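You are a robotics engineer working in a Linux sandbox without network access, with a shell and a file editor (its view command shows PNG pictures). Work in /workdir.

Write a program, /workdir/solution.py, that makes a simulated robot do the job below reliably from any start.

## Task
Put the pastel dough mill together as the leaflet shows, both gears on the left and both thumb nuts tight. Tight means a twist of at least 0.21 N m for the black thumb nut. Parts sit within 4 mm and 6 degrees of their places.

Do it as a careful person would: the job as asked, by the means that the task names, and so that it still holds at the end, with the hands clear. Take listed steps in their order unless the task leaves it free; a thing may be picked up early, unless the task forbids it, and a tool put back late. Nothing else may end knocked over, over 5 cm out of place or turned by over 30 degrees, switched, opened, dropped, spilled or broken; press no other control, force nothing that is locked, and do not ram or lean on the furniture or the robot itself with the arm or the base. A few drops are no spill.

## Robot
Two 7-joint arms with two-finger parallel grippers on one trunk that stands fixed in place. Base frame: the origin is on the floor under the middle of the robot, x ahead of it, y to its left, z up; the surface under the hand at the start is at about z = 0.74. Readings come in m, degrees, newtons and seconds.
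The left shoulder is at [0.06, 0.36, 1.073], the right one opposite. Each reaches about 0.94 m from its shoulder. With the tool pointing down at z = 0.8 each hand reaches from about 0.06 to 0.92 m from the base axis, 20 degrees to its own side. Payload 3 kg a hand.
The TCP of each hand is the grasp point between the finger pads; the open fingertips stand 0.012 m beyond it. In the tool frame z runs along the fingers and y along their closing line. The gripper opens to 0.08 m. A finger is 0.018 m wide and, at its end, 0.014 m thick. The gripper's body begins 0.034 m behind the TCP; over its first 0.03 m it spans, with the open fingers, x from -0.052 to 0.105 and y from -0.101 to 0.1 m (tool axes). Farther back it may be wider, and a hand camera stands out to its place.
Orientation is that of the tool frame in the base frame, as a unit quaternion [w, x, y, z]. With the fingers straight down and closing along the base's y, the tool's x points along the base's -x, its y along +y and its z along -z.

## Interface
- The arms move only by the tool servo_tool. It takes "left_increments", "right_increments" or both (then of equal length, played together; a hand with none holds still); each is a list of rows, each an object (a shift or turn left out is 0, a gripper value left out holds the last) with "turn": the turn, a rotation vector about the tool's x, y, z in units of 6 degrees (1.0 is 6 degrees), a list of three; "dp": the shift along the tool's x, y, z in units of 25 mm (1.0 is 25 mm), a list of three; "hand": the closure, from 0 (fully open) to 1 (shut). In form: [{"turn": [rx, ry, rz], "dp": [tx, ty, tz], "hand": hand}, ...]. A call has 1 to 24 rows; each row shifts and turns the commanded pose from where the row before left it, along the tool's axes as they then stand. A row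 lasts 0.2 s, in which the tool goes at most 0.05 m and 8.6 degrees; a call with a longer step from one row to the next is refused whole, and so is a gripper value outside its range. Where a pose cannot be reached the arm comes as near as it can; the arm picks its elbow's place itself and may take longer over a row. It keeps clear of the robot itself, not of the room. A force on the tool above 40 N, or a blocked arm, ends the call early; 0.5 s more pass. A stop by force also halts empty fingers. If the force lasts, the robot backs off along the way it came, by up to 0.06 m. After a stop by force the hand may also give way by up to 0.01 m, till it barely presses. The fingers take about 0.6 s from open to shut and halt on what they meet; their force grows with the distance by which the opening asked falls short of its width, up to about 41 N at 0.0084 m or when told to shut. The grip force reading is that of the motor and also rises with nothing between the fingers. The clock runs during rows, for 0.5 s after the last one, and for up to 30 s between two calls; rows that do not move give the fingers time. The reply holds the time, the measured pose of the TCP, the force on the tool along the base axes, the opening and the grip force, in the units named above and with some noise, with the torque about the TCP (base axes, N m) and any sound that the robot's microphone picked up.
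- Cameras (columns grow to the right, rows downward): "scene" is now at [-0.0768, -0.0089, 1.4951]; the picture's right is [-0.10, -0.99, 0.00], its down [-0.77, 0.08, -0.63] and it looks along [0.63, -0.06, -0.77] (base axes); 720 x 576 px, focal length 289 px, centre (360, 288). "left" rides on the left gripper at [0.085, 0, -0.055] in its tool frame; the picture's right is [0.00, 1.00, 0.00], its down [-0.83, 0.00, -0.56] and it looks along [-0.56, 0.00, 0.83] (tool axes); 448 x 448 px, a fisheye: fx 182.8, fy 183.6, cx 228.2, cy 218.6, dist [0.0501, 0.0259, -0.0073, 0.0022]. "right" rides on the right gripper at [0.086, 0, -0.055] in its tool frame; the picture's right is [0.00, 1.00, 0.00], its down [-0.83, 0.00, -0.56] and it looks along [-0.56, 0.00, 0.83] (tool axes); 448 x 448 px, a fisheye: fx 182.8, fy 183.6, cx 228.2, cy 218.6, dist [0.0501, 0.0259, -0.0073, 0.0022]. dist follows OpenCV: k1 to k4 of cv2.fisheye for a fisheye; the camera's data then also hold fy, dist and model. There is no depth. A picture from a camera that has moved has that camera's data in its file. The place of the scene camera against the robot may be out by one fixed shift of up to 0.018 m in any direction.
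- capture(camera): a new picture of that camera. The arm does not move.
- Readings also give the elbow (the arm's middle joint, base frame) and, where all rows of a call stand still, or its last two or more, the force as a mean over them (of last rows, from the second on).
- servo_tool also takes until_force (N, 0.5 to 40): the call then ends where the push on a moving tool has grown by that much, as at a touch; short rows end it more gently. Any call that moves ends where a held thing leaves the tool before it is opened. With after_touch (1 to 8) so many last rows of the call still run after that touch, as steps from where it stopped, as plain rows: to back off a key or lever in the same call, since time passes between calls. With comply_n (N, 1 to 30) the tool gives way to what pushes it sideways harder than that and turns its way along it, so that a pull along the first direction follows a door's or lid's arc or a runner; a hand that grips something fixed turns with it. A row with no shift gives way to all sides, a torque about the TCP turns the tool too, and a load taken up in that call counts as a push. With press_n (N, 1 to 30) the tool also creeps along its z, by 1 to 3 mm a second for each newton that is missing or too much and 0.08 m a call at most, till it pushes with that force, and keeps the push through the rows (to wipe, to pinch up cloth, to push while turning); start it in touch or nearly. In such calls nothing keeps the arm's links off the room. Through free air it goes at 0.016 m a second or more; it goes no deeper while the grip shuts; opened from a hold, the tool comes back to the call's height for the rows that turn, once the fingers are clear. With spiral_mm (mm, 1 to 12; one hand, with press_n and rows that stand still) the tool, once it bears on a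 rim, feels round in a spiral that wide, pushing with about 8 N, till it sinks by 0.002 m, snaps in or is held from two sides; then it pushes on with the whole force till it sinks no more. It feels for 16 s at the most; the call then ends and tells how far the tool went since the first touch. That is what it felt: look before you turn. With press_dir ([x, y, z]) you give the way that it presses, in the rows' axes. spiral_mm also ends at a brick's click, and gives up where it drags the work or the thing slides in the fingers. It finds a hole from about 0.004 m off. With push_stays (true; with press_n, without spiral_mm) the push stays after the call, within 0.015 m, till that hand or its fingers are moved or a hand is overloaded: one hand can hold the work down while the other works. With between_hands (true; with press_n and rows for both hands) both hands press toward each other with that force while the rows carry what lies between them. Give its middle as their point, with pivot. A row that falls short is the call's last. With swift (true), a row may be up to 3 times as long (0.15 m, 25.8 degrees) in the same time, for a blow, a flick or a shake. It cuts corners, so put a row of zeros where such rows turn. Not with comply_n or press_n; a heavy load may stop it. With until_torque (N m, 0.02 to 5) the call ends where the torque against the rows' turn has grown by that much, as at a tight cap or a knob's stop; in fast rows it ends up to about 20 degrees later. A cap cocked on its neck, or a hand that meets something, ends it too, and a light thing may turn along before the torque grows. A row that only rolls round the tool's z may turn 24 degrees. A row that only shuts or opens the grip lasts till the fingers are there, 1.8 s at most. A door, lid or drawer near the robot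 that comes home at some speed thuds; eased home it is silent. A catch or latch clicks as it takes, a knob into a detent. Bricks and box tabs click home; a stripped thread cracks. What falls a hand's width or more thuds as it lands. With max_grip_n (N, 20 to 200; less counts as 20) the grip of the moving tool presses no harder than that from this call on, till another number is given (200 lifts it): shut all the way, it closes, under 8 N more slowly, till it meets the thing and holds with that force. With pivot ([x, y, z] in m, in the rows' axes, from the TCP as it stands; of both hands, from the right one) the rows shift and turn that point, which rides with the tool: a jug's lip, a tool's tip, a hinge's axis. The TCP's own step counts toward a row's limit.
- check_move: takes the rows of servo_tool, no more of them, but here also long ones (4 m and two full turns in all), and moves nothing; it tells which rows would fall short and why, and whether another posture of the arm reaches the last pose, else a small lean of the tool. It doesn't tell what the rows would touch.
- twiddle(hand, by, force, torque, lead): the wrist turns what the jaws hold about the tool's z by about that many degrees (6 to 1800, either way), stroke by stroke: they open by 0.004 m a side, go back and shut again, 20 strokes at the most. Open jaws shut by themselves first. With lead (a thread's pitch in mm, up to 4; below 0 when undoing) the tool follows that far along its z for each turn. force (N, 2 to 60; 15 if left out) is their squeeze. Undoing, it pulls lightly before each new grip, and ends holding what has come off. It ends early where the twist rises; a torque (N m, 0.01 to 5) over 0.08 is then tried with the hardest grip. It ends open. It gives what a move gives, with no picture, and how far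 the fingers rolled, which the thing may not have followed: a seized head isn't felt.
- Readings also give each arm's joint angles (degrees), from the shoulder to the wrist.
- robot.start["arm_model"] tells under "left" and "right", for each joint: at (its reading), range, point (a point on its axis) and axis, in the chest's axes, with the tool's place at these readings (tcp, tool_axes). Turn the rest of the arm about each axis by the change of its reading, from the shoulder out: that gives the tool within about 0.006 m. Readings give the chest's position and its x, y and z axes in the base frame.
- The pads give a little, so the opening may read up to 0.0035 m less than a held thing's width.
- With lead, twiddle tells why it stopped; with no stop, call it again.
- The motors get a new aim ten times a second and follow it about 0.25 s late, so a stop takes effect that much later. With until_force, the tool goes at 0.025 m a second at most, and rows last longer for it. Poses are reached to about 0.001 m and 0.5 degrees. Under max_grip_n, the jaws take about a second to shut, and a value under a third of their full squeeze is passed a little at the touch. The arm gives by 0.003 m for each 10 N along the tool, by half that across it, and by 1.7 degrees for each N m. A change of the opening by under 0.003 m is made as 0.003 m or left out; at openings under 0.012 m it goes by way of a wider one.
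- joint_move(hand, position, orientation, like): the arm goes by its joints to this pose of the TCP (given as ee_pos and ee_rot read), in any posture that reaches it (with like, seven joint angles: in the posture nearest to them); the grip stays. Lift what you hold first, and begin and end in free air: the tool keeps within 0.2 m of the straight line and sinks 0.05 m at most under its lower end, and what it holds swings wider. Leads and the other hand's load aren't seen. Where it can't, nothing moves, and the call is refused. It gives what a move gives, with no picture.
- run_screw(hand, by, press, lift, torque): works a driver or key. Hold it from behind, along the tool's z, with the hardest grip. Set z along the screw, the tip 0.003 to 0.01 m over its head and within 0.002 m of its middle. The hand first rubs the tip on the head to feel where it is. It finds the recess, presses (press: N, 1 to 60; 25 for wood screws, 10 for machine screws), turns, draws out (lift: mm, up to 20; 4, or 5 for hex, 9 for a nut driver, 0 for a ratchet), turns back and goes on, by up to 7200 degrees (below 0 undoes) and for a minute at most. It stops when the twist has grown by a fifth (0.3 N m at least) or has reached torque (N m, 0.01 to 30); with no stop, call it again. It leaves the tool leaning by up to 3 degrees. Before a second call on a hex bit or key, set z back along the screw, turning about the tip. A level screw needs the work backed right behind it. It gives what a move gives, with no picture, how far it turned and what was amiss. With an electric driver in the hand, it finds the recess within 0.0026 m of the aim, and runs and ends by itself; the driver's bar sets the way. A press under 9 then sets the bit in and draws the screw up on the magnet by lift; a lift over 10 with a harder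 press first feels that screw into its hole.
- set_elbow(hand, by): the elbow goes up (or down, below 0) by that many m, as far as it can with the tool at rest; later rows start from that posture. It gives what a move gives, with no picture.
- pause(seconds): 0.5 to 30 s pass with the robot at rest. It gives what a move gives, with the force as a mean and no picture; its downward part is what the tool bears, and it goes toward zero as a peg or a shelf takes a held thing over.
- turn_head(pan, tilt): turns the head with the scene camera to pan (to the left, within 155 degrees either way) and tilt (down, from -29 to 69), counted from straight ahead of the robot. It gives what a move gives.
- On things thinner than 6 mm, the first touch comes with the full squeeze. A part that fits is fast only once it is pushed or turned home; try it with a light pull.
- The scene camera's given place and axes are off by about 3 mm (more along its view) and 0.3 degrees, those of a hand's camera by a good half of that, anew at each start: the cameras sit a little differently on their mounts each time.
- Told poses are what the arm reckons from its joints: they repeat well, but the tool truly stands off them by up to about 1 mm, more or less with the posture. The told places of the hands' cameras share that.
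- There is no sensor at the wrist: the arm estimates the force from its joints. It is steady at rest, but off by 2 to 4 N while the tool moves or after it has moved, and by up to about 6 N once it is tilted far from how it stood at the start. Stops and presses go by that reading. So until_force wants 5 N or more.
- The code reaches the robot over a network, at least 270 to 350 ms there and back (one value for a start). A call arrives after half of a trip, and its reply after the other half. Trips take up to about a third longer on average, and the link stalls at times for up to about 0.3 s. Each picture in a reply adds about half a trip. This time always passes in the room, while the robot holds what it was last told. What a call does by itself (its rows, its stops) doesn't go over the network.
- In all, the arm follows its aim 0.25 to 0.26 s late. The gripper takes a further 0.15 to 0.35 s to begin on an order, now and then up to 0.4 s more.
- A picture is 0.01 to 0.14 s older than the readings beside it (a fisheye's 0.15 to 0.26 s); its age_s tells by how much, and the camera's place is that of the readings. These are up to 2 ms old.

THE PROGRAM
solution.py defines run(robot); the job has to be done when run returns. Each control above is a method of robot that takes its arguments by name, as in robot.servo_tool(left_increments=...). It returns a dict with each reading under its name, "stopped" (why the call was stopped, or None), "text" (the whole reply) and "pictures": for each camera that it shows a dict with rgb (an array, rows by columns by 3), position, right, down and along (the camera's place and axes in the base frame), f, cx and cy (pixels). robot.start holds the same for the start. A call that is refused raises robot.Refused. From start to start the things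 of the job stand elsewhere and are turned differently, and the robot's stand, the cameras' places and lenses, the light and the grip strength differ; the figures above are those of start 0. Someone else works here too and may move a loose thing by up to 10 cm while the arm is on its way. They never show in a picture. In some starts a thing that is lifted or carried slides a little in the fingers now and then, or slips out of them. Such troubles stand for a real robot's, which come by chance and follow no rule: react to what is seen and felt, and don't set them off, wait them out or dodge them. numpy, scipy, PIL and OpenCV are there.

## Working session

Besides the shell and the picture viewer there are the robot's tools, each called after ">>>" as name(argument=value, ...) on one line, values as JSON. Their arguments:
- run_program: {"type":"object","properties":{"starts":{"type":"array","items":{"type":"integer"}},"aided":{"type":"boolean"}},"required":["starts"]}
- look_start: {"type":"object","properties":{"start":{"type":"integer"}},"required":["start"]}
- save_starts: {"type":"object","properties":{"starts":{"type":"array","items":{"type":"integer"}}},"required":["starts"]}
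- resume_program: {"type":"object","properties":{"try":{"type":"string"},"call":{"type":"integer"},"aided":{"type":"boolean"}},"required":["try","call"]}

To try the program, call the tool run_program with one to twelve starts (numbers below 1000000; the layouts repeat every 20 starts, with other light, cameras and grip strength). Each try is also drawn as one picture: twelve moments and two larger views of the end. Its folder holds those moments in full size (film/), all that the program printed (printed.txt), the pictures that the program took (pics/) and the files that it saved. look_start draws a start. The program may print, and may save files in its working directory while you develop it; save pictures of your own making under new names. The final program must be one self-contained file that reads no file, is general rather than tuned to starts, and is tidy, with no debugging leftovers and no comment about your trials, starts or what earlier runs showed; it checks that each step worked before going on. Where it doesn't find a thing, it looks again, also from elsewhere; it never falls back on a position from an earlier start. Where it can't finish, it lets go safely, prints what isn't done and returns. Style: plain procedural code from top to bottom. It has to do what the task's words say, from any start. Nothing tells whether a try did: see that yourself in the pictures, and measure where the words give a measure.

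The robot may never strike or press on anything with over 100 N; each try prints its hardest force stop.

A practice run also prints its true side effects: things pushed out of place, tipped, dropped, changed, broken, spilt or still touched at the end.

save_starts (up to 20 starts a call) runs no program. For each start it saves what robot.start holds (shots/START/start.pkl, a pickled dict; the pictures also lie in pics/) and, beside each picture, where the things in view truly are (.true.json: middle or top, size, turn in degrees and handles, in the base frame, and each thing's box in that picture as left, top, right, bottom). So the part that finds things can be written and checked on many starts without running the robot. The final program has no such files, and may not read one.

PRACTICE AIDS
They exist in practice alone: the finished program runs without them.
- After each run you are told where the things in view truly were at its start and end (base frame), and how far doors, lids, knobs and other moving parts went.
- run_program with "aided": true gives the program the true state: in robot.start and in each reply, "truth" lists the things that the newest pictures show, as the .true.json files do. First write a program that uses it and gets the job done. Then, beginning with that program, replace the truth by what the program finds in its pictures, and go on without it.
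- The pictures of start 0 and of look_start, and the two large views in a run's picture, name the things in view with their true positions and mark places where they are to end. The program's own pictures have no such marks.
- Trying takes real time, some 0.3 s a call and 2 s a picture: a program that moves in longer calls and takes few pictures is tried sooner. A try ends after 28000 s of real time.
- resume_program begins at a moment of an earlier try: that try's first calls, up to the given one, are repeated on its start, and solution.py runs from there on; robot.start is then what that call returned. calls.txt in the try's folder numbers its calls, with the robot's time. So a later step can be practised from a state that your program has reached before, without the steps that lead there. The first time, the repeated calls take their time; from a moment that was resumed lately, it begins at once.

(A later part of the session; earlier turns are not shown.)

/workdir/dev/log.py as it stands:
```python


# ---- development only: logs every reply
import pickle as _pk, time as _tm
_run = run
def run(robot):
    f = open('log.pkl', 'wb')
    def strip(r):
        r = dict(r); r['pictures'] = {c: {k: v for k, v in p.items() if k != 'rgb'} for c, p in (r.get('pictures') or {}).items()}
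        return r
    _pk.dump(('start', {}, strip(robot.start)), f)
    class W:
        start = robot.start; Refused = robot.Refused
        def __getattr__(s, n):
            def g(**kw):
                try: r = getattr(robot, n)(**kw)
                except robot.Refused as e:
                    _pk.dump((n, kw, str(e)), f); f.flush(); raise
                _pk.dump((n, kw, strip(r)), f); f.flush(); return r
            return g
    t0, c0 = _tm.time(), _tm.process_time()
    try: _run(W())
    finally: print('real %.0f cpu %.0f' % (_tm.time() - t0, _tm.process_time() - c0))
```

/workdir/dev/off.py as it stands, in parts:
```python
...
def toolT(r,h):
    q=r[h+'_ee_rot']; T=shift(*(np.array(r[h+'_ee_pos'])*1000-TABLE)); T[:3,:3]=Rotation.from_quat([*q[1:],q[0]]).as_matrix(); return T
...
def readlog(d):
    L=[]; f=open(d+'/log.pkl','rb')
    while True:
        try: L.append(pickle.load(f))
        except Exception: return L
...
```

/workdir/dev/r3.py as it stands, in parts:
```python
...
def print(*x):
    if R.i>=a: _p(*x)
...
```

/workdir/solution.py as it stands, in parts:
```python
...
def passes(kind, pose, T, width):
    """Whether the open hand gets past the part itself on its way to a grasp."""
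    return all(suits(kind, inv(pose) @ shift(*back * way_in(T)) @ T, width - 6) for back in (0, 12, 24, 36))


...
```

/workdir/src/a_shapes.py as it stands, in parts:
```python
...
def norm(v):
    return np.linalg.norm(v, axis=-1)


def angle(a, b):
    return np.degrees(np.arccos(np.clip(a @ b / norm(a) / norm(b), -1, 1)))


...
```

>>> run_program(starts=[20,21,22,23,24,25,26,27,28,29])

```text
start 20: the program ran to its end; ended at 1250 s after 532 calls; force stops 0; side effects: ps pan was dropped, not set down; picture: runs/034_start20/film.png
truly, at the start (base frame, m): flour pan middle [0.372, 0.304, 0.751], turned -85.0 degrees; bottom bearing middle [0.49, 0.195, 0.751], turned 35.0 degrees; bottom bearing middle [0.546, 0.167, 0.751], turned 28.0 degrees; hand wheel roller middle [0.667, -0.099, 0.769], turned 97.0 degrees; spacer block middle [0.401, 0.182, 0.761], turned -156.0 degrees; spacer block middle [0.521, 0.374, 0.761], turned -116.0 degrees; plain roller middle [0.471, -0.294, 0.78], turned -78.0 degrees; top bearing middle [0.632, 0.18, 0.761], turned -107.0 degrees; top bearing middle [0.599, 0.286, 0.761], turned 8.0 degrees; top plate middle [0.429, -0.052, 0.758], turned -91.0 degrees; black thumb nut middle [0.391, -0.19, 0.752], turned -162.0 degrees; black thumb nut middle [0.369, -0.409, 0.752], turned -163.0 degrees; roller rest middle [0.512, -0.293, 0.761], turned -78.0 degrees; leaflet middle [0.797, 0.286, 0.873], turned -94.0 degrees; wooden rest middle [0.429, -0.052, 0.747], turned -91.0 degrees
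truly, at the end (base frame, m): flour pan middle [0.76, -0.079, 0.795], turned -92.0 degrees; bottom bearing middle [0.49, 0.195, 0.751], turned 35.0 degrees; bottom bearing middle [0.546, 0.167, 0.751], turned 28.0 degrees; hand wheel roller middle [0.731, -0.324, 0.769], turned -29.0 degrees; spacer block middle [0.397, 0.181, 0.761], turned -162.0 degrees; spacer block middle [0.521, 0.374, 0.761], turned -116.0 degrees; plain roller middle [0.471, -0.294, 0.78], turned -78.0 degrees; top bearing middle [0.632, 0.18, 0.761], turned -107.0 degrees; top bearing middle [0.599, 0.286, 0.761], turned 8.0 degrees; top plate middle [0.429, -0.052, 0.758], turned -91.0 degrees; black thumb nut middle [0.391, -0.19, 0.752], turned -162.0 degrees; black thumb nut middle [0.369, -0.409, 0.752], turned -163.0 degrees
e w56/56 ln0
   hand  111,-66,26 up0.1,0.0,1.0 move w40/40 ln29
   364 the hand wheel roller slipped out of the
   hand  115,-68,27 up0.1,0.0,1.0 move w40/40 ln29
   flour 3,570,0 up-0.0,-0.0,1.0 fit
452 drop way 63,420,62 up-0.0,-0.0,1.0
   flour 52,455,-0 up0.0,-0.0,1.0 fit
   501 the flour pan slipped out of the fingers
   flour -31,-5,18 up-0.2,-0.0,1.0 move w56/56 ln14
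   565 the flour pan slipped out of the fingers
   flour 203,-71,-0 up0.0,-0.0,1.0 fit
614 drop tilt 161,-60,158 up0.3,-0.2,0.9
   flour 149,-66,-0 up0.0,-0.0,1.0 fit
658 drop way 31,-10,172 up0.0,0.0,1.0
   flour 86,-39,23 up0.0,0.2,-1.0 move w56/56 ln10
   flour 202,-110,22 up-0.0,0.0,-1.0 move w56/56 ln28
   725 the hand has no room at the flour pan
   flour 204,-112,21 up-0.0,0.1,-1.0 move w56/56 ln28
   flour 202,-41,55 up1.0,-0.0,0.0 move w22/22 ln10
   776 not everything lies where it was seen
   flour 202,-41,55 up1.0,0.0,0.0 move w22/22 ln10
   805 not everything lies where it was seen
   flour 202,-41,55 up1.0,0.0,0.0 move w22/22 ln10
   834 not everything lies where it was seen
   flour 202,-41,55 up1.0,0.0,0.0 move w22/22 ln10
   863 not everything lies where it was seen
   flour 202,-41,55 up1.0,0.0,-0.0 move w22/22 ln10
   893 not everything lies where it was seen
   flour 201,-41,55 up1.0,0.0,-0.0 move w22/22 ln10
   922 not everything lies where it was seen
   flour 202,-41,55 up1.0,0.0,-0.0 move w22/22 ln10
   951 not everything lies where it was seen
   flour 201,-41,54 up1.0,0.0,-0.0 move w22/22 ln10
   980 not everything lies where it was seen
   flour 202,-41,55 up1.0,-0.0,-0.0 move w22/22 ln10
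   1009 not everything lies where it was seen
   flour 202,-41,55 up1.0,0.0,-0.0 move w22/22 ln10
   1039 not everything lies where it was seen
   flour 202,-41,55 up1.0,0.0,0.0 move w22/22 ln10
   1068 not everything lies where it was seen
   flour 202,-41,55 up1.0,0.0,-0.0 move w22/22 ln10
   1097 not everything lies where it was seen
   flour 202,-41,55 up1.0,0.0,0.0 move w22/22 ln10
   1126 not everything lies where it was seen
   flour 202,-41,54 up1.0,0.0,-0.0 move w22/22 ln10
   1155 not everything lies where it was seen
   flour 202,-41,55 up1.0,0.0,-0.0 move w22/22 ln10
   1184 not everything lies where it was seen
   flour 202,-41,55 up1.0,0.0,0.0 move w22/22 ln10
   1213 not everything lies where it was seen
   flour 202,-41,55 up1.0,0.0,0.0 move w22/22 ln10
   1242 not everything lies where it was seen
== flour pan False 1242
Not done: flour pan
real 1353 cpu 218

start 21: the program ran to its end; ended at 573 s after 218 calls; force stops 0; side effects: none; picture: runs/034_start21/film.png
truly, at the start (base frame, m): flour pan middle [0.596, 0.276, 0.751], turned 98.0 degrees; bottom bearing middle [0.427, 0.25, 0.751], turned -124.0 degrees; bottom bearing middle [0.559, 0.124, 0.751], turned -72.0 degrees; hand wheel roller middle [0.747, -0.181, 0.769], turned 59.0 degrees; spacer block middle [0.724, -0.015, 0.761], turned -142.0 degrees; spacer block middle [0.618, 0.157, 0.761], turned 93.0 degrees; plain roller middle [0.543, -0.357, 0.78], turned -89.0 degrees; top bearing middle [0.516, 0.411, 0.761], turned 142.0 degrees; top bearing middle [0.5, 0.221, 0.761], turned 77.0 degrees; top plate middle [0.453, -0.076, 0.758], turned -84.0 degrees; black thumb nut middle [0.475, -0.219, 0.752], turned 86.0 degrees; black thumb nut middle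 [0.48, -0.31, 0.752], turned -69.0 degrees; roller rest middle [0.583, -0.363, 0.761], turned -89.0 degrees; wooden rest middle [0.453, -0.076, 0.747], turned -84.0 degrees; leaflet middle [0.955, 0.196, 0.873], turned -89.0 degrees
truly, at the end (base frame, m): flour pan middle [0.608, -0.05, 0.759], turned -89.0 degrees; bottom bearing middle [0.427, 0.25, 0.751], turned -124.0 degrees; bottom bearing middle [0.559, 0.123, 0.751], turned -72.0 degrees; hand wheel roller middle [0.747, -0.181, 0.769], turned 59.0 degrees; spacer block middle [0.724, -0.015, 0.761], turned -142.0 degrees; spacer block middle [0.612, 0.184, 0.761], turned 27.0 degrees; plain roller middle [0.543, -0.357, 0.78], turned -89.0 degrees; top bearing middle [0.516, 0.411, 0.761], turned 142.0 degrees; top bearing middle [0.5, 0.221, 0.761], turned 77.0 degrees; top plate middle [0.453, -0.076, 0.758], turned -84.0 degrees; black thumb nut middle [0.475, -0.219, 0.752], turned 86.0 degrees; black thumb nut middle [0.48, -0.31, 0.752], turned -69.0 degrees
121 drop over -0,0,168 up0.0,0.0,1.0
   flour 4,4,17 up-0.2,0.0,1.0 fit
179 drop way -0,0,156 up0.0,0.0,1.0
   flour 4,2,17 up-0.2,0.0,1.0 move w56/56 ln18
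   flour 33,370,0 up-0.0,0.0,1.0 fit
297 drop way 29,85,158 up-0.0,0.0,1.0
   flour -44,167,21 up0.4,0.0,0.9 fit
433 drop over 1,-0,120 up-0.0,-0.0,1.0
   flour 18,-7,17 up-0.2,0.0,1.0 move w56/56 ln2
   flour 53,390,0 up-0.0,0.0,1.0 fit
== flour pan True 564
The mill is together.
real 725 cpu 115

start 22: the program ran to its end; ended at 1189 s after 472 calls; force stops 0; side effects: none; picture: runs/034_start22/film.png
truly, at the start (base frame, m): flour pan middle [0.514, 0.334, 0.751], turned 178.0 degrees; bottom bearing middle [0.379, 0.086, 0.751], turned -148.0 degrees; bottom bearing middle [0.516, 0.177, 0.751], turned 80.0 degrees; hand wheel roller middle [0.679, -0.29, 0.773], turned 173.0 degrees; spacer block middle [0.611, 0.125, 0.761], turned 120.0 degrees; spacer block middle [0.331, 0.302, 0.761], turned -86.0 degrees; plain roller middle [0.516, -0.236, 0.78], turned -111.0 degrees; top bearing middle [0.501, 0.251, 0.761], turned 100.0 degrees; top bearing middle [0.313, 0.239, 0.761], turned -15.0 degrees; top plate middle [0.382, -0.119, 0.758], turned -85.0 degrees; black thumb nut middle [0.395, -0.254, 0.752], turned 141.0 degrees; black thumb nut middle [0.307, -0.26, 0.752], turned 155.0 degrees; roller rest middle [0.551, -0.256, 0.761], turned -111.0 degrees
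truly, at the end (base frame, m): flour pan middle [0.508, 0.0, 0.759], turned 91.0 degrees; bottom bearing middle [0.379, 0.086, 0.751], turned -148.0 degrees; bottom bearing middle [0.516, 0.177, 0.751], turned 80.0 degrees; hand wheel roller middle [0.679, -0.29, 0.773], turned 173.0 degrees; spacer block middle [0.611, 0.125, 0.761], turned 120.0 degrees; spacer block middle [0.331, 0.302, 0.761], turned -86.0 degrees; plain roller middle [0.516, -0.236, 0.78], turned -111.0 degrees; top bearing middle [0.505, 0.253, 0.761], turned 26.0 degrees; top bearing middle [0.313, 0.239, 0.761], turned -15.0 degrees; top plate middle [0.382, -0.119, 0.758], turned -85.0 degrees; black thumb nut middle [0.395, -0.254, 0.752], turned 141.0 degrees; black thumb nut middle [0.307, -0.26, 0.752], turned 155.0 degrees
122 drop tilt 30,237,165 up0.2,-0.2,1.0
   flour -74,215,-0 up-0.0,-0.0,1.0 fit
188 drop over -0,-0,117 up-0.0,-0.0,1.0
   flour -0,0,31 up-0.0,0.0,-1.0 move w56/56 ln4
   267 the fingers did not get the flour pan as
   flour -0,1,31 up-0.0,0.0,-1.0 move w56/56 ln4
   314 the fingers did not get the flour pan as
   flour -0,0,32 up-0.0,0.0,-1.0 move w56/56 ln4
   364 the fingers did not get the flour pan as
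   flour -0,0,32 up-0.0,0.0,-1.0 move w56/56 ln4
   412 the fingers did not get the flour pan as
   flour -0,1,31 up-0.0,0.0,-1.0 move w56/56 ln4
   459 the fingers did not get the flour pan as
   flour -0,0,31 up-0.0,0.0,-1.0 move w56/56 ln4
   506 the fingers did not get the flour pan as
   flour -0,0,31 up-0.0,0.0,-1.0 move w56/56 ln4
   553 the fingers did not get the flour pan as
   flour -0,0,32 up-0.0,0.0,-1.0 move w56/56 ln4
   601 the fingers did not get the flour pan as
   flour 0,0,32 up-0.0,0.0,-1.0 move w56/56 ln4
   648 the fingers did not get the flour pan as
   flour 0,0,31 up-0.0,0.0,-1.0 move w56/56 ln4
   697 the fingers did not get the flour pan as
   flour -0,0,31 up-0.0,0.0,-1.0 move w56/56 ln4
   745 the fingers did not get the flour pan as
   flour -0,0,31 up-0.0,0.0,-1.0 move w56/56 ln4
   793 the fingers did not get the flour pan as
   flour -0,0,32 up-0.0,0.0,-1.0 move w56/56 ln4
   841 the fingers did not get the flour pan as
   flour -0,0,31 up-0.0,0.0,-1.0 move w56/56 ln4
   890 the fingers did not get the flour pan as
   flour -0,0,32 up-0.0,0.0,-1.0 move w56/56 ln4
   938 the fingers did not get the flour pan as
   flour -0,0,31 up-0.0,0.0,-1.0 move w56/56 ln4
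   987 the fingers did not get the flour pan as
   flour -0,0,32 up-0.0,0.0,-1.0 move w56/56 ln4
   1034 the fingers did not get the flour pan as
   flour 0,0,31 up-0.0,0.0,-1.0 move w56/56 ln4
   1082 the fingers did not get the flour pan as
   flour -0,0,31 up-0.0,0.0,-1.0 move w56/56 ln4
   1130 the fingers did not get the flour pan as
   flour -0,0,31 up-0.0,0.0,-1.0 move w56/56 ln4
   1179 the fingers did not get the flour pan as
== flour pan False 1179
Not done: flour pan
real 1262 cpu 244

start 23: the program ran to its end; ended at 170 s after 59 calls; force stops 0; side effects: none; picture: runs/034_start23/film.png
truly, at the start (base frame, m): flour pan middle [0.501, 0.368, 0.751], turned -82.0 degrees; bottom bearing middle [0.592, -0.118, 0.751], turned 179.0 degrees; bottom bearing middle [0.62, 0.282, 0.751], turned -67.0 degrees; hand wheel roller middle [0.609, -0.281, 0.777], turned 58.0 degrees; spacer block middle [0.33, 0.171, 0.761], turned -118.0 degrees; spacer block middle [0.511, 0.202, 0.761], turned 177.0 degrees; plain roller middle [0.453, -0.273, 0.78], turned -89.0 degrees; top bearing middle [0.652, -0.06, 0.761], turned 80.0 degrees; top bearing middle [0.437, 0.255, 0.761], turned 25.0 degrees; top plate middle [0.377, 0.039, 0.758], turned -81.0 degrees; black thumb nut middle [0.347, -0.161, 0.752], turned -141.0 degrees; black thumb nut middle [0.384, -0.284, 0.752], turned -55.0 degrees; roller rest middle [0.493, -0.279, 0.761], turned -89.0 degrees; leaflet middle [0.802, 0.208, 0.873], turned -91.0 degrees; wooden rest middle [0.377, 0.039, 0.747], turned -81.0 degrees
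truly, at the end (base frame, m): flour pan middle [0.509, 0.001, 0.759], turned -89.0 degrees; bottom bearing middle [0.592, -0.118, 0.751], turned 179.0 degrees; bottom bearing middle [0.62, 0.282, 0.751], turned -67.0 degrees; hand wheel roller middle [0.609, -0.281, 0.777], turned 58.0 degrees; spacer block middle [0.33, 0.171, 0.761], turned -118.0 degrees; spacer block middle [0.511, 0.202, 0.761], turned 177.0 degrees; plain roller middle [0.453, -0.273, 0.78], turned -89.0 degrees; top bearing middle [0.652, -0.06, 0.761], turned 80.0 degrees; top bearing middle [0.437, 0.255, 0.761], turned 25.0 degrees; top plate middle [0.377, 0.039, 0.758], turned -81.0 degrees; black thumb nut middle [0.347, -0.161, 0.752], turned -141.0 degrees; black thumb nut middle [0.384, -0.284, 0.752], turned -55.0 degrees
121 drop over -0,-1,161 up-0.0,0.0,1.0
== flour pan True 162
The mill is together.
real 193 cpu 28

start 24: the program ran to its end; ended at 489 s after 188 calls; force stops 0; side effects: none; picture: runs/034_start24/film.png
truly, at the start (base frame, m): flour pan middle [0.511, 0.312, 0.751], turned -130.0 degrees; bottom bearing middle [0.629, 0.053, 0.751], turned -97.0 degrees; bottom bearing middle [0.408, 0.21, 0.751], turned -28.0 degrees; hand wheel roller middle [0.677, -0.085, 0.769], turned 25.0 degrees; spacer block middle [0.285, -0.051, 0.761], turned 20.0 degrees; spacer block middle [0.627, 0.407, 0.761], turned -89.0 degrees; plain roller middle [0.431, -0.277, 0.78], turned -88.0 degrees; top bearing middle [0.344, 0.215, 0.761], turned 79.0 degrees; top bearing middle [0.337, 0.281, 0.761], turned 119.0 degrees; top plate middle [0.374, 0.045, 0.758], turned -108.0 degrees; black thumb nut middle [0.398, -0.144, 0.752], turned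 -172.0 degrees; black thumb nut middle [0.308, -0.134, 0.752], turned -136.0 degrees; leaflet middle [0.815, 0.24, 0.873], turned -97.0 degrees; roller rest middle [0.471, -0.282, 0.761], turned -88.0 degrees
truly, at the end (base frame, m): 
122 drop over -1,-0,127 up-0.0,-0.0,1.0
   flour -4,1,15 up0.0,0.2,1.0 move w2/2 ln14
   flour 153,-280,0 up-0.0,0.0,1.0 fit
244 drop over -2,-0,166 up0.0,0.0,1.0
   flour 4,-1,8 up-0.0,0.0,1.0 fit
289 drop way 6,0,144 up-0.0,0.1,1.0
   flour 11,0,14 up-0.0,0.2,1.0 move w2/2 ln14
   flour 153,-280,0 up-0.0,0.0,1.0 fit
391 drop way 36,-38,172 up-0.0,0.0,1.0
   flour 146,-11,-0 up0.0,0.0,1.0 fit
== flour pan True 482
The mill is together.
real 598 cpu 102

start 25: the program ran to its end; ended at 1269 s after 517 calls; force stops 0; side effects: none; picture: runs/034_start25/film.png
truly, at the start (base frame, m): flour pan middle [0.5, 0.249, 0.751], turned 178.0 degrees; bottom bearing middle [0.399, 0.362, 0.751], turned 27.0 degrees; bottom bearing middle [0.526, 0.449, 0.751], turned 129.0 degrees; hand wheel roller middle [0.626, -0.039, 0.769], turned 41.0 degrees; spacer block middle [0.342, 0.372, 0.761], turned -20.0 degrees; spacer block middle [0.367, 0.184, 0.761], turned -80.0 degrees; plain roller middle [0.403, -0.244, 0.78], turned -83.0 degrees; top bearing middle [0.382, 0.236, 0.761], turned -131.0 degrees; top bearing middle [0.64, 0.285, 0.761], turned 27.0 degrees; top plate middle [0.367, 0.035, 0.758], turned -91.0 degrees; black thumb nut middle [0.291, -0.085, 0.752], turned 3.0 degrees; black thumb nut middle [0.31, -0.162, 0.752], turned -60.0 degrees; leaflet middle [0.824, 0.336, 0.873], turned -101.0 degrees; roller rest middle [0.444, -0.246, 0.761], turned -83.0 degrees; wooden rest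 middle [0.367, 0.035, 0.747], turned -91.0 degrees
truly, at the end (base frame, m): flour pan middle [0.508, 0.05, 0.759], turned -90.0 degrees; bottom bearing middle [0.399, 0.362, 0.751], turned 27.0 degrees; bottom bearing middle [0.525, 0.451, 0.751], turned 129.0 degrees; hand wheel roller middle [0.626, -0.039, 0.769], turned 41.0 degrees; spacer block middle [0.342, 0.372, 0.761], turned -20.0 degrees; spacer block middle [0.367, 0.184, 0.761], turned -80.0 degrees; plain roller middle [0.403, -0.244, 0.78], turned -83.0 degrees; top bearing middle [0.382, 0.236, 0.761], turned -131.0 degrees; top bearing middle [0.64, 0.285, 0.761], turned 27.0 degrees; top plate middle [0.367, 0.035, 0.758], turned -91.0 degrees; black thumb nut middle [0.291, -0.085, 0.752], turned 3.0 degrees; black thumb nut middle [0.31, -0.162, 0.752], turned -60.0 degrees
121 drop way 6,141,156 up-0.0,-0.0,1.0
   flour 2,170,-0 up-0.0,-0.0,1.0 move w56/56 ln8
   196 the flour pan slipped out of the fingers
   flour 51,220,0 up0.0,0.0,1.0 fit
   238 the hand touched something on its way to
   flour 59,273,0 up0.0,0.0,1.0 fit
292 drop over 0,-1,123 up-0.0,0.0,1.0
   flour -0,-1,31 up0.0,0.0,-1.0 move w56/56 ln4
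   336 the fingers did not get the flour pan as
   flour -0,-1,31 up0.0,0.0,-1.0 move w56/56 ln4
   381 the fingers did not get the flour pan as
   flour -1,-1,31 up0.0,0.0,-1.0 move w56/56 ln4
   428 the fingers did not get the flour pan as
   flour -0,-1,31 up0.0,0.0,-1.0 move w56/56 ln4
   474 the fingers did not get the flour pan as
   flour -1,-1,31 up0.0,0.0,-1.0 move w56/56 ln4
   521 the fingers did not get the flour pan as
   flour -1,-1,31 up0.0,0.0,-1.0 move w56/56 ln4
   568 the fingers did not get the flour pan as
   flour -0,-1,31 up0.0,0.0,-1.0 move w56/56 ln4
   616 the fingers did not get the flour pan as
   flour -1,-1,31 up0.0,0.0,-1.0 move w56/56 ln4
   663 the fingers did not get the flour pan as
   flour -0,-1,31 up0.0,0.0,-1.0 move w56/56 ln4
   709 the fingers did not get the flour pan as
   flour -0,-1,31 up0.0,0.0,-1.0 move w56/56 ln4
   756 the fingers did not get the flour pan as
   flour -1,-1,31 up0.0,0.0,-1.0 move w56/56 ln4
   803 the fingers did not get the flour pan as
   flour -1,-1,31 up0.0,0.0,-1.0 move w56/56 ln4
   850 the fingers did not get the flour pan as
   flour -0,-1,31 up0.0,0.0,-1.0 move w56/56 ln4
   898 the fingers did not get the flour pan as
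   flour -1,-1,31 up0.0,0.0,-1.0 move w56/56 ln12
   flour 52,230,22 up0.0,0.0,-1.0 move w56/56 ln44
   flour 66,560,55 up1.0,-0.0,0.0 move w56/56 ln50
   flour -29,550,0 up0.0,0.0,1.0 fit
1071 drop tilt 54,393,167 up0.3,0.3,0.9
   flour 133,453,1 up0.0,0.0,1.0 fit
1121 drop way 5,9,173 up0.0,0.0,1.0
   flour -28,-4,18 up-0.2,-0.0,1.0 move w56/59 ln10
   flour 132,-290,0 up-0.0,0.0,1.0 fit
== flour pan True 1260
The mill is together.
real 1397 cpu 239

start 26: the program ran to its end; ended at 283 s after 104 calls; force stops 0; side effects: none; picture: runs/034_start26/film.png
truly, at the start (base frame, m): flour pan middle [0.524, 0.367, 0.751], turned 61.0 degrees; bottom bearing middle [0.787, 0.058, 0.751], turned -36.0 degrees; bottom bearing middle [0.519, 0.27, 0.751], turned 133.0 degrees; hand wheel roller middle [0.682, -0.239, 0.78], turned -55.0 degrees; spacer block middle [0.605, 0.212, 0.761], turned 173.0 degrees; spacer block middle [0.448, 0.02, 0.761], turned -112.0 degrees; plain roller middle [0.602, -0.265, 0.78], turned -55.0 degrees; top bearing middle [0.649, 0.378, 0.761], turned -170.0 degrees; top bearing middle [0.636, 0.281, 0.761], turned -68.0 degrees; top plate middle [0.525, 0.05, 0.758], turned -90.0 degrees; black thumb nut middle [0.487, -0.193, 0.752], turned -178.0 degrees; black thumb nut middle [0.471, -0.299, 0.752], turned -115.0 degrees; roller rest middle [0.639, -0.248, 0.761], turned -55.0 degrees; wooden rest middle [0.525, 0.05, 0.747], turned -90.0 degrees
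truly, at the end (base frame, m): flour pan middle [0.66, 0.049, 0.762], turned 90.0 degrees; bottom bearing middle [0.787, 0.058, 0.751], turned -36.0 degrees; bottom bearing middle [0.519, 0.27, 0.751], turned 133.0 degrees; hand wheel roller middle [0.682, -0.239, 0.78], turned -55.0 degrees; spacer block middle [0.605, 0.212, 0.761], turned 173.0 degrees; spacer block middle [0.448, 0.02, 0.761], turned -112.0 degrees; plain roller middle [0.602, -0.265, 0.78], turned -55.0 degrees; top bearing middle [0.649, 0.378, 0.761], turned -170.0 degrees; top bearing middle [0.636, 0.281, 0.761], turned -68.0 degrees; top plate middle [0.525, 0.05, 0.758], turned -90.0 degrees; black thumb nut middle [0.487, -0.193, 0.752], turned -178.0 degrees; black thumb nut middle [0.471, -0.299, 0.752], turned -115.0 degrees
119 drop way -75,245,71 up-0.0,0.0,1.0
   flour -80,261,10 up-0.2,0.0,1.0 fit
171 drop way -0,6,174 up0.0,-0.0,1.0
   flour 68,-49,10 up-0.2,0.0,1.0 fit
232 drop over 0,0,143 up-0.0,0.0,1.0
== flour pan True 275
The mill is together.
real 345 cpu 46

start 27: the program ran to its end; ended at 1212 s after 505 calls; force stops 1, the hardest at 40 N; side effects: ps pan was dropped, not set down; picture: runs/034_start27/film.png
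truly, at the start (base frame, m): flour pan middle [0.574, 0.37, 0.751], turned 100.0 degrees; bottom bearing middle [0.557, 0.214, 0.751], turned 99.0 degrees; bottom bearing middle [0.511, 0.265, 0.751], turned -175.0 degrees; hand wheel roller middle [0.646, -0.269, 0.78], turned -106.0 degrees; spacer block middle [0.485, 0.367, 0.761], turned 150.0 degrees; spacer block middle [0.626, 0.211, 0.761], turned -103.0 degrees; plain roller middle [0.576, -0.225, 0.78], turned -106.0 degrees; top bearing middle [0.365, 0.237, 0.761], turned 103.0 degrees; top bearing middle [0.422, 0.219, 0.761], turned -140.0 degrees; top plate middle [0.424, 0.086, 0.758], turned -85.0 degrees; black thumb nut middle [0.47, -0.094, 0.752], turned 169.0 degrees; black thumb nut middle [0.432, -0.211, 0.752], turned -148.0 degrees; roller rest middle [0.613, -0.242, 0.761], turned -106.0 degrees; leaflet middle [0.809, 0.326, 0.873], turned -90.0 degrees; wooden rest middle [0.424, 0.086, 0.747], turned -85.0 degrees
truly, at the end (base frame, m): flour pan middle [0.558, 0.05, 0.759], turned -90.0 degrees; bottom bearing middle [0.557, 0.214, 0.751], turned 99.0 degrees; bottom bearing middle [0.511, 0.265, 0.751], turned -175.0 degrees; hand wheel roller middle [0.646, -0.269, 0.78], turned -106.0 degrees; spacer block middle [0.485, 0.367, 0.761], turned 150.0 degrees; spacer block middle [0.629, 0.227, 0.761], turned -91.0 degrees; plain roller middle [0.576, -0.225, 0.78], turned -106.0 degrees; top bearing middle [0.365, 0.237, 0.761], turned 103.0 degrees; top bearing middle [0.422, 0.219, 0.761], turned -140.0 degrees; top plate middle [0.424, 0.086, 0.758], turned -85.0 degrees; black thumb nut middle [0.47, -0.094, 0.752], turned 169.0 degrees; black thumb nut middle [0.432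, -0.211, 0.752], turned -148.0 degrees
120 drop tilt 23,237,159 up-0.2,-0.4,0.9
   flour 67,298,-0 up0.0,0.0,1.0 fit
170 drop way 44,84,167 up0.0,-0.0,1.0
   flour 50,140,12 up-0.2,0.0,1.0 move w2/2 ln5
   flour 22,290,0 up-0.0,-0.0,1.0 fit
280 drop over 0,-1,142 up-0.0,0.0,1.0
   flour -1,0,30 up-0.0,0.0,-1.0 move w56/56 ln4
   323 the fingers did not get the flour pan as
   flour -1,-0,30 up0.0,-0.0,-1.0 move w56/56 ln4
   368 the fingers did not get the flour pan as
   flour -0,-0,30 up0.0,-0.0,-1.0 move w56/56 ln4
   416 the fingers did not get the flour pan as
   flour -1,-0,30 up0.0,-0.0,-1.0 move w56/56 ln4
   462 the fingers did not get the flour pan as
   flour -0,-0,30 up0.0,-0.0,-1.0 move w56/56 ln4
   509 the fingers did not get the flour pan as
   flour -0,-0,30 up0.0,-0.0,-1.0 move w56/56 ln4
   555 the fingers did not get the flour pan as
   flour -0,0,30 up-0.0,0.0,-1.0 move w56/56 ln4
   603 the fingers did not get the flour pan as
   flour -1,0,30 up0.0,-0.0,-1.0 move w56/56 ln4
   649 the fingers did not get the flour pan as
   flour -1,-0,30 up0.0,-0.0,-1.0 move w56/56 ln4
   694 the fingers did not get the flour pan as
   flour -1,-0,30 up0.0,-0.0,-1.0 move w56/56 ln4
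   739 the fingers did not get the flour pan as
   flour -0,-0,30 up0.0,-0.0,-1.0 move w56/56 ln4
   785 the fingers did not get the flour pan as
   flour -0,-0,30 up0.0,-0.0,-1.0 move w56/56 ln4
   832 the fingers did not get the flour pan as
   flour -1,-0,30 up0.0,0.0,-1.0 move w56/56 ln4
   879 the fingers did not get the flour pan as
   flour -1,-0,30 up0.0,-0.0,-1.0 move w56/56 ln4
   925 the fingers did not get the flour pan as
   flour -1,-0,30 up0.0,-0.0,-1.0 move w56/56 ln4
   972 the fingers did not get the flour pan as
   flour -1,-0,30 up-0.0,0.0,-1.0 move w56/56 ln4
   1018 the fingers did not get the flour pan as
   flour -0,-0,30 up0.0,-0.0,-1.0 move w56/56 ln4
   1064 the fingers did not get the flour pan as
   flour -1,-0,30 up0.0,-0.0,-1.0 move w56/56 ln4
   1110 the fingers did not get the flour pan as
   flour -0,0,30 up0.0,-0.0,-1.0 move w56/56 ln4
   1156 the fingers did not get the flour pan as
   flour -0,-0,30 up-0.0,0.0,-1.0 move w56/56 ln4
   1202 the fingers did not get the flour pan as
== flour pan False 1202
Not done: flour pan
real 1326 cpu 260

start 28: the program ran to its end; ended at 2995 s after 1121 calls; force stops 0; side effects: none; picture: runs/034_start28/film.png
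truly, at the start (base frame, m): flour pan middle [0.736, 0.403, 0.751], turned -37.0 degrees; bottom bearing middle [0.616, 0.481, 0.751], turned 93.0 degrees; bottom bearing middle [0.738, -0.03, 0.751], turned 34.0 degrees; hand wheel roller middle [0.712, -0.195, 0.78], turned -83.0 degrees; spacer block middle [0.411, 0.235, 0.761], turned 51.0 degrees; spacer block middle [0.59, 0.225, 0.761], turned -147.0 degrees; plain roller middle [0.629, -0.182, 0.78], turned -83.0 degrees; top bearing middle [0.66, 0.228, 0.761], turned -53.0 degrees; top bearing middle [0.427, 0.334, 0.761], turned -80.0 degrees; top plate middle [0.439, 0.024, 0.758], turned -80.0 degrees; black thumb nut middle [0.511, -0.149, 0.752], turned 81.0 degrees; black thumb nut middle [0.458, -0.239, 0.752], turned 72.0 degrees; roller rest middle [0.67, -0.184, 0.761], turned -83.0 degrees; wooden rest middle [0.439, 0.024, 0.747], turned -80.0 degrees
truly, at the end (base frame, m): flour pan middle [0.732, -0.074, 0.781], turned 109.0 degrees; bottom bearing middle [0.616, 0.481, 0.751], turned 93.0 degrees; bottom bearing middle [0.739, -0.029, 0.751], turned 35.0 degrees; hand wheel roller middle [0.712, -0.195, 0.78], turned -82.0 degrees; spacer block middle [0.411, 0.235, 0.761], turned 51.0 degrees; spacer block middle [0.59, 0.225, 0.761], turned -147.0 degrees; plain roller middle [0.629, -0.182, 0.78], turned -83.0 degrees; top bearing middle [0.66, 0.228, 0.761], turned -53.0 degrees; top bearing middle [0.427, 0.334, 0.761], turned -80.0 degrees; top plate middle [0.439, 0.024, 0.758], turned -80.0 degrees; black thumb nut middle [0.511, -0.149, 0.752], turned 81.0 degrees; black thumb nut middle [0.458, -0.239, 0.752], turned 72.0 degrees
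p over -2,0,151 up0.0,0.0,1.0
   flour 4,10,15 up0.0,0.2,1.0 move w2/2 ln16
   237 the fingers did not get the flour pan as
   flour -1,9,14 up0.0,0.2,1.0 move w2/2 ln16
   285 the fingers did not get the flour pan as
   flour -5,10,15 up0.0,0.2,1.0 move w2/2 ln13
   323 the hand has no room at the flour pan
   flour -5,8,15 up0.0,0.2,1.0 move w2/2 ln11
   flour -6,-470,-0 up-0.0,0.0,1.0 fit
404 drop tilt 31,-353,159 up0.2,-0.1,1.0
   flour -62,-378,-1 up-0.0,0.0,1.0 fit
450 drop way 7,-53,174 up0.0,0.0,1.0
   flour 110,-145,54 up0.0,0.7,0.7 move w22/25 ln36
   580 not everything lies where it was seen
   flour 118,-119,19 up-0.0,0.7,0.7 move w2/4 ln40
   714 not everything lies where it was seen
   flour 119,-126,20 up0.0,0.7,0.7 move w2/4 ln44
   837 not everything lies where it was seen
   flour 120,-127,20 up0.0,0.7,0.7 move w2/4 ln40
   961 not everything lies where it was seen
   flour 119,-127,20 up0.0,0.7,0.7 move w2/4 ln44
   1085 not everything lies where it was seen
   flour 119,-126,20 up0.0,0.7,0.7 move w2/4 ln44
   1208 not everything lies where it was seen
   flour 120,-126,20 up-0.0,-0.7,0.7 move w2/4 ln44
   1332 not everything lies where it was seen
   flour 119,-125,20 up0.0,0.7,0.7 move w2/4 ln44
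   1456 not everything lies where it was seen
   flour 119,-125,20 up0.0,0.7,0.7 move w2/4 ln40
   1579 not everything lies where it was seen
   flour 119,-125,20 up0.0,0.7,0.7 move w2/4 ln44
   1702 not everything lies where it was seen
   flour 119,-127,20 up0.0,0.7,0.7 move w2/4 ln40
   1825 not everything lies where it was seen
   flour 119,-126,20 up0.0,0.7,0.7 move w2/4 ln40
   1964 not everything lies where it was seen
   flour 119,-126,20 up0.0,0.7,0.7 move w2/4 ln44
   2088 not everything lies where it was seen
   flour 119,-125,20 up0.0,0.7,0.7 move w2/4 ln40
   2211 not everything lies where it was seen
   flour 120,-126,20 up0.0,0.7,0.7 move w2/4 ln44
   2333 not everything lies where it was seen
   flour 119,-127,20 up0.0,0.7,0.7 move w2/4 ln40
   2456 not everything lies where it was seen
   flour 120,-127,20 up0.0,0.7,0.7 move w2/4 ln40
   2578 not everything lies where it was seen
   flour 117,-118,20 up0.0,0.7,0.7 move w2/4 ln44
   2718 not everything lies where it was seen
   flour 110,-143,54 up-0.0,-0.7,0.7 move w22/25 ln36
   2854 not everything lies where it was seen
   flour 118,-120,20 up0.0,0.7,0.7 move w2/4 ln40
   2985 not everything lies where it was seen
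== flour pan False 2985
Not done: flour pan
real 2657 cpu 370

start 29: the program ran to its end; ended at 191 s after 64 calls; force stops 0; side effects: none; picture: runs/034_start29/film.png
truly, at the start (base frame, m): flour pan middle [0.396, 0.261, 0.751], turned -107.0 degrees; bottom bearing middle [0.603, 0.264, 0.751], turned 80.0 degrees; bottom bearing middle [0.524, 0.321, 0.751], turned -104.0 degrees; hand wheel roller middle [0.776, -0.096, 0.769], turned -124.0 degrees; spacer block middle [0.341, 0.112, 0.761], turned 110.0 degrees; spacer block middle [0.62, 0.153, 0.761], turned 93.0 degrees; plain roller middle [0.509, -0.3, 0.78], turned -96.0 degrees; top bearing middle [0.498, 0.269, 0.761], turned 173.0 degrees; top bearing middle [0.557, 0.46, 0.761], turned -102.0 degrees; top plate middle [0.424, 0.038, 0.758], turned -101.0 degrees; black thumb nut middle [0.457, -0.161, 0.752], turned -79.0 degrees; black thumb nut middle [0.402, -0.17, 0.752], turned -12.0 degrees; roller rest middle [0.548, -0.31, 0.761], turned -96.0 degrees; leaflet middle [0.849, 0.285, 0.873], turned -83.0 degrees; wooden rest middle [0.424, 0.038, 0.747], turned -101.0 degrees
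truly, at the end (base frame, m): flour pan middle [0.558, 0.001, 0.759], turned -90.0 degrees; bottom bearing middle [0.603, 0.264, 0.751], turned 80.0 degrees; bottom bearing middle [0.524, 0.321, 0.751], turned -104.0 degrees; hand wheel roller middle [0.776, -0.096, 0.769], turned -124.0 degrees; spacer block middle [0.341, 0.112, 0.761], turned 110.0 degrees; spacer block middle [0.62, 0.153, 0.761], turned 93.0 degrees; plain roller middle [0.509, -0.3, 0.78], turned -96.0 degrees; top bearing middle [0.498, 0.269, 0.761], turned 173.0 degrees; top bearing middle [0.557, 0.46, 0.761], turned -102.0 degrees; top plate middle [0.424, 0.038, 0.758], turned -101.0 degrees; black thumb nut middle [0.457, -0.161, 0.752], turned -79.0 degrees; black thumb nut middle [0.402, -0.17, 0.752], turned -12.0 degrees
129 drop over 1,0,132 up-0.0,-0.0,1.0
== flour pan True 181
The mill is together.
real 230 cpu 29
```

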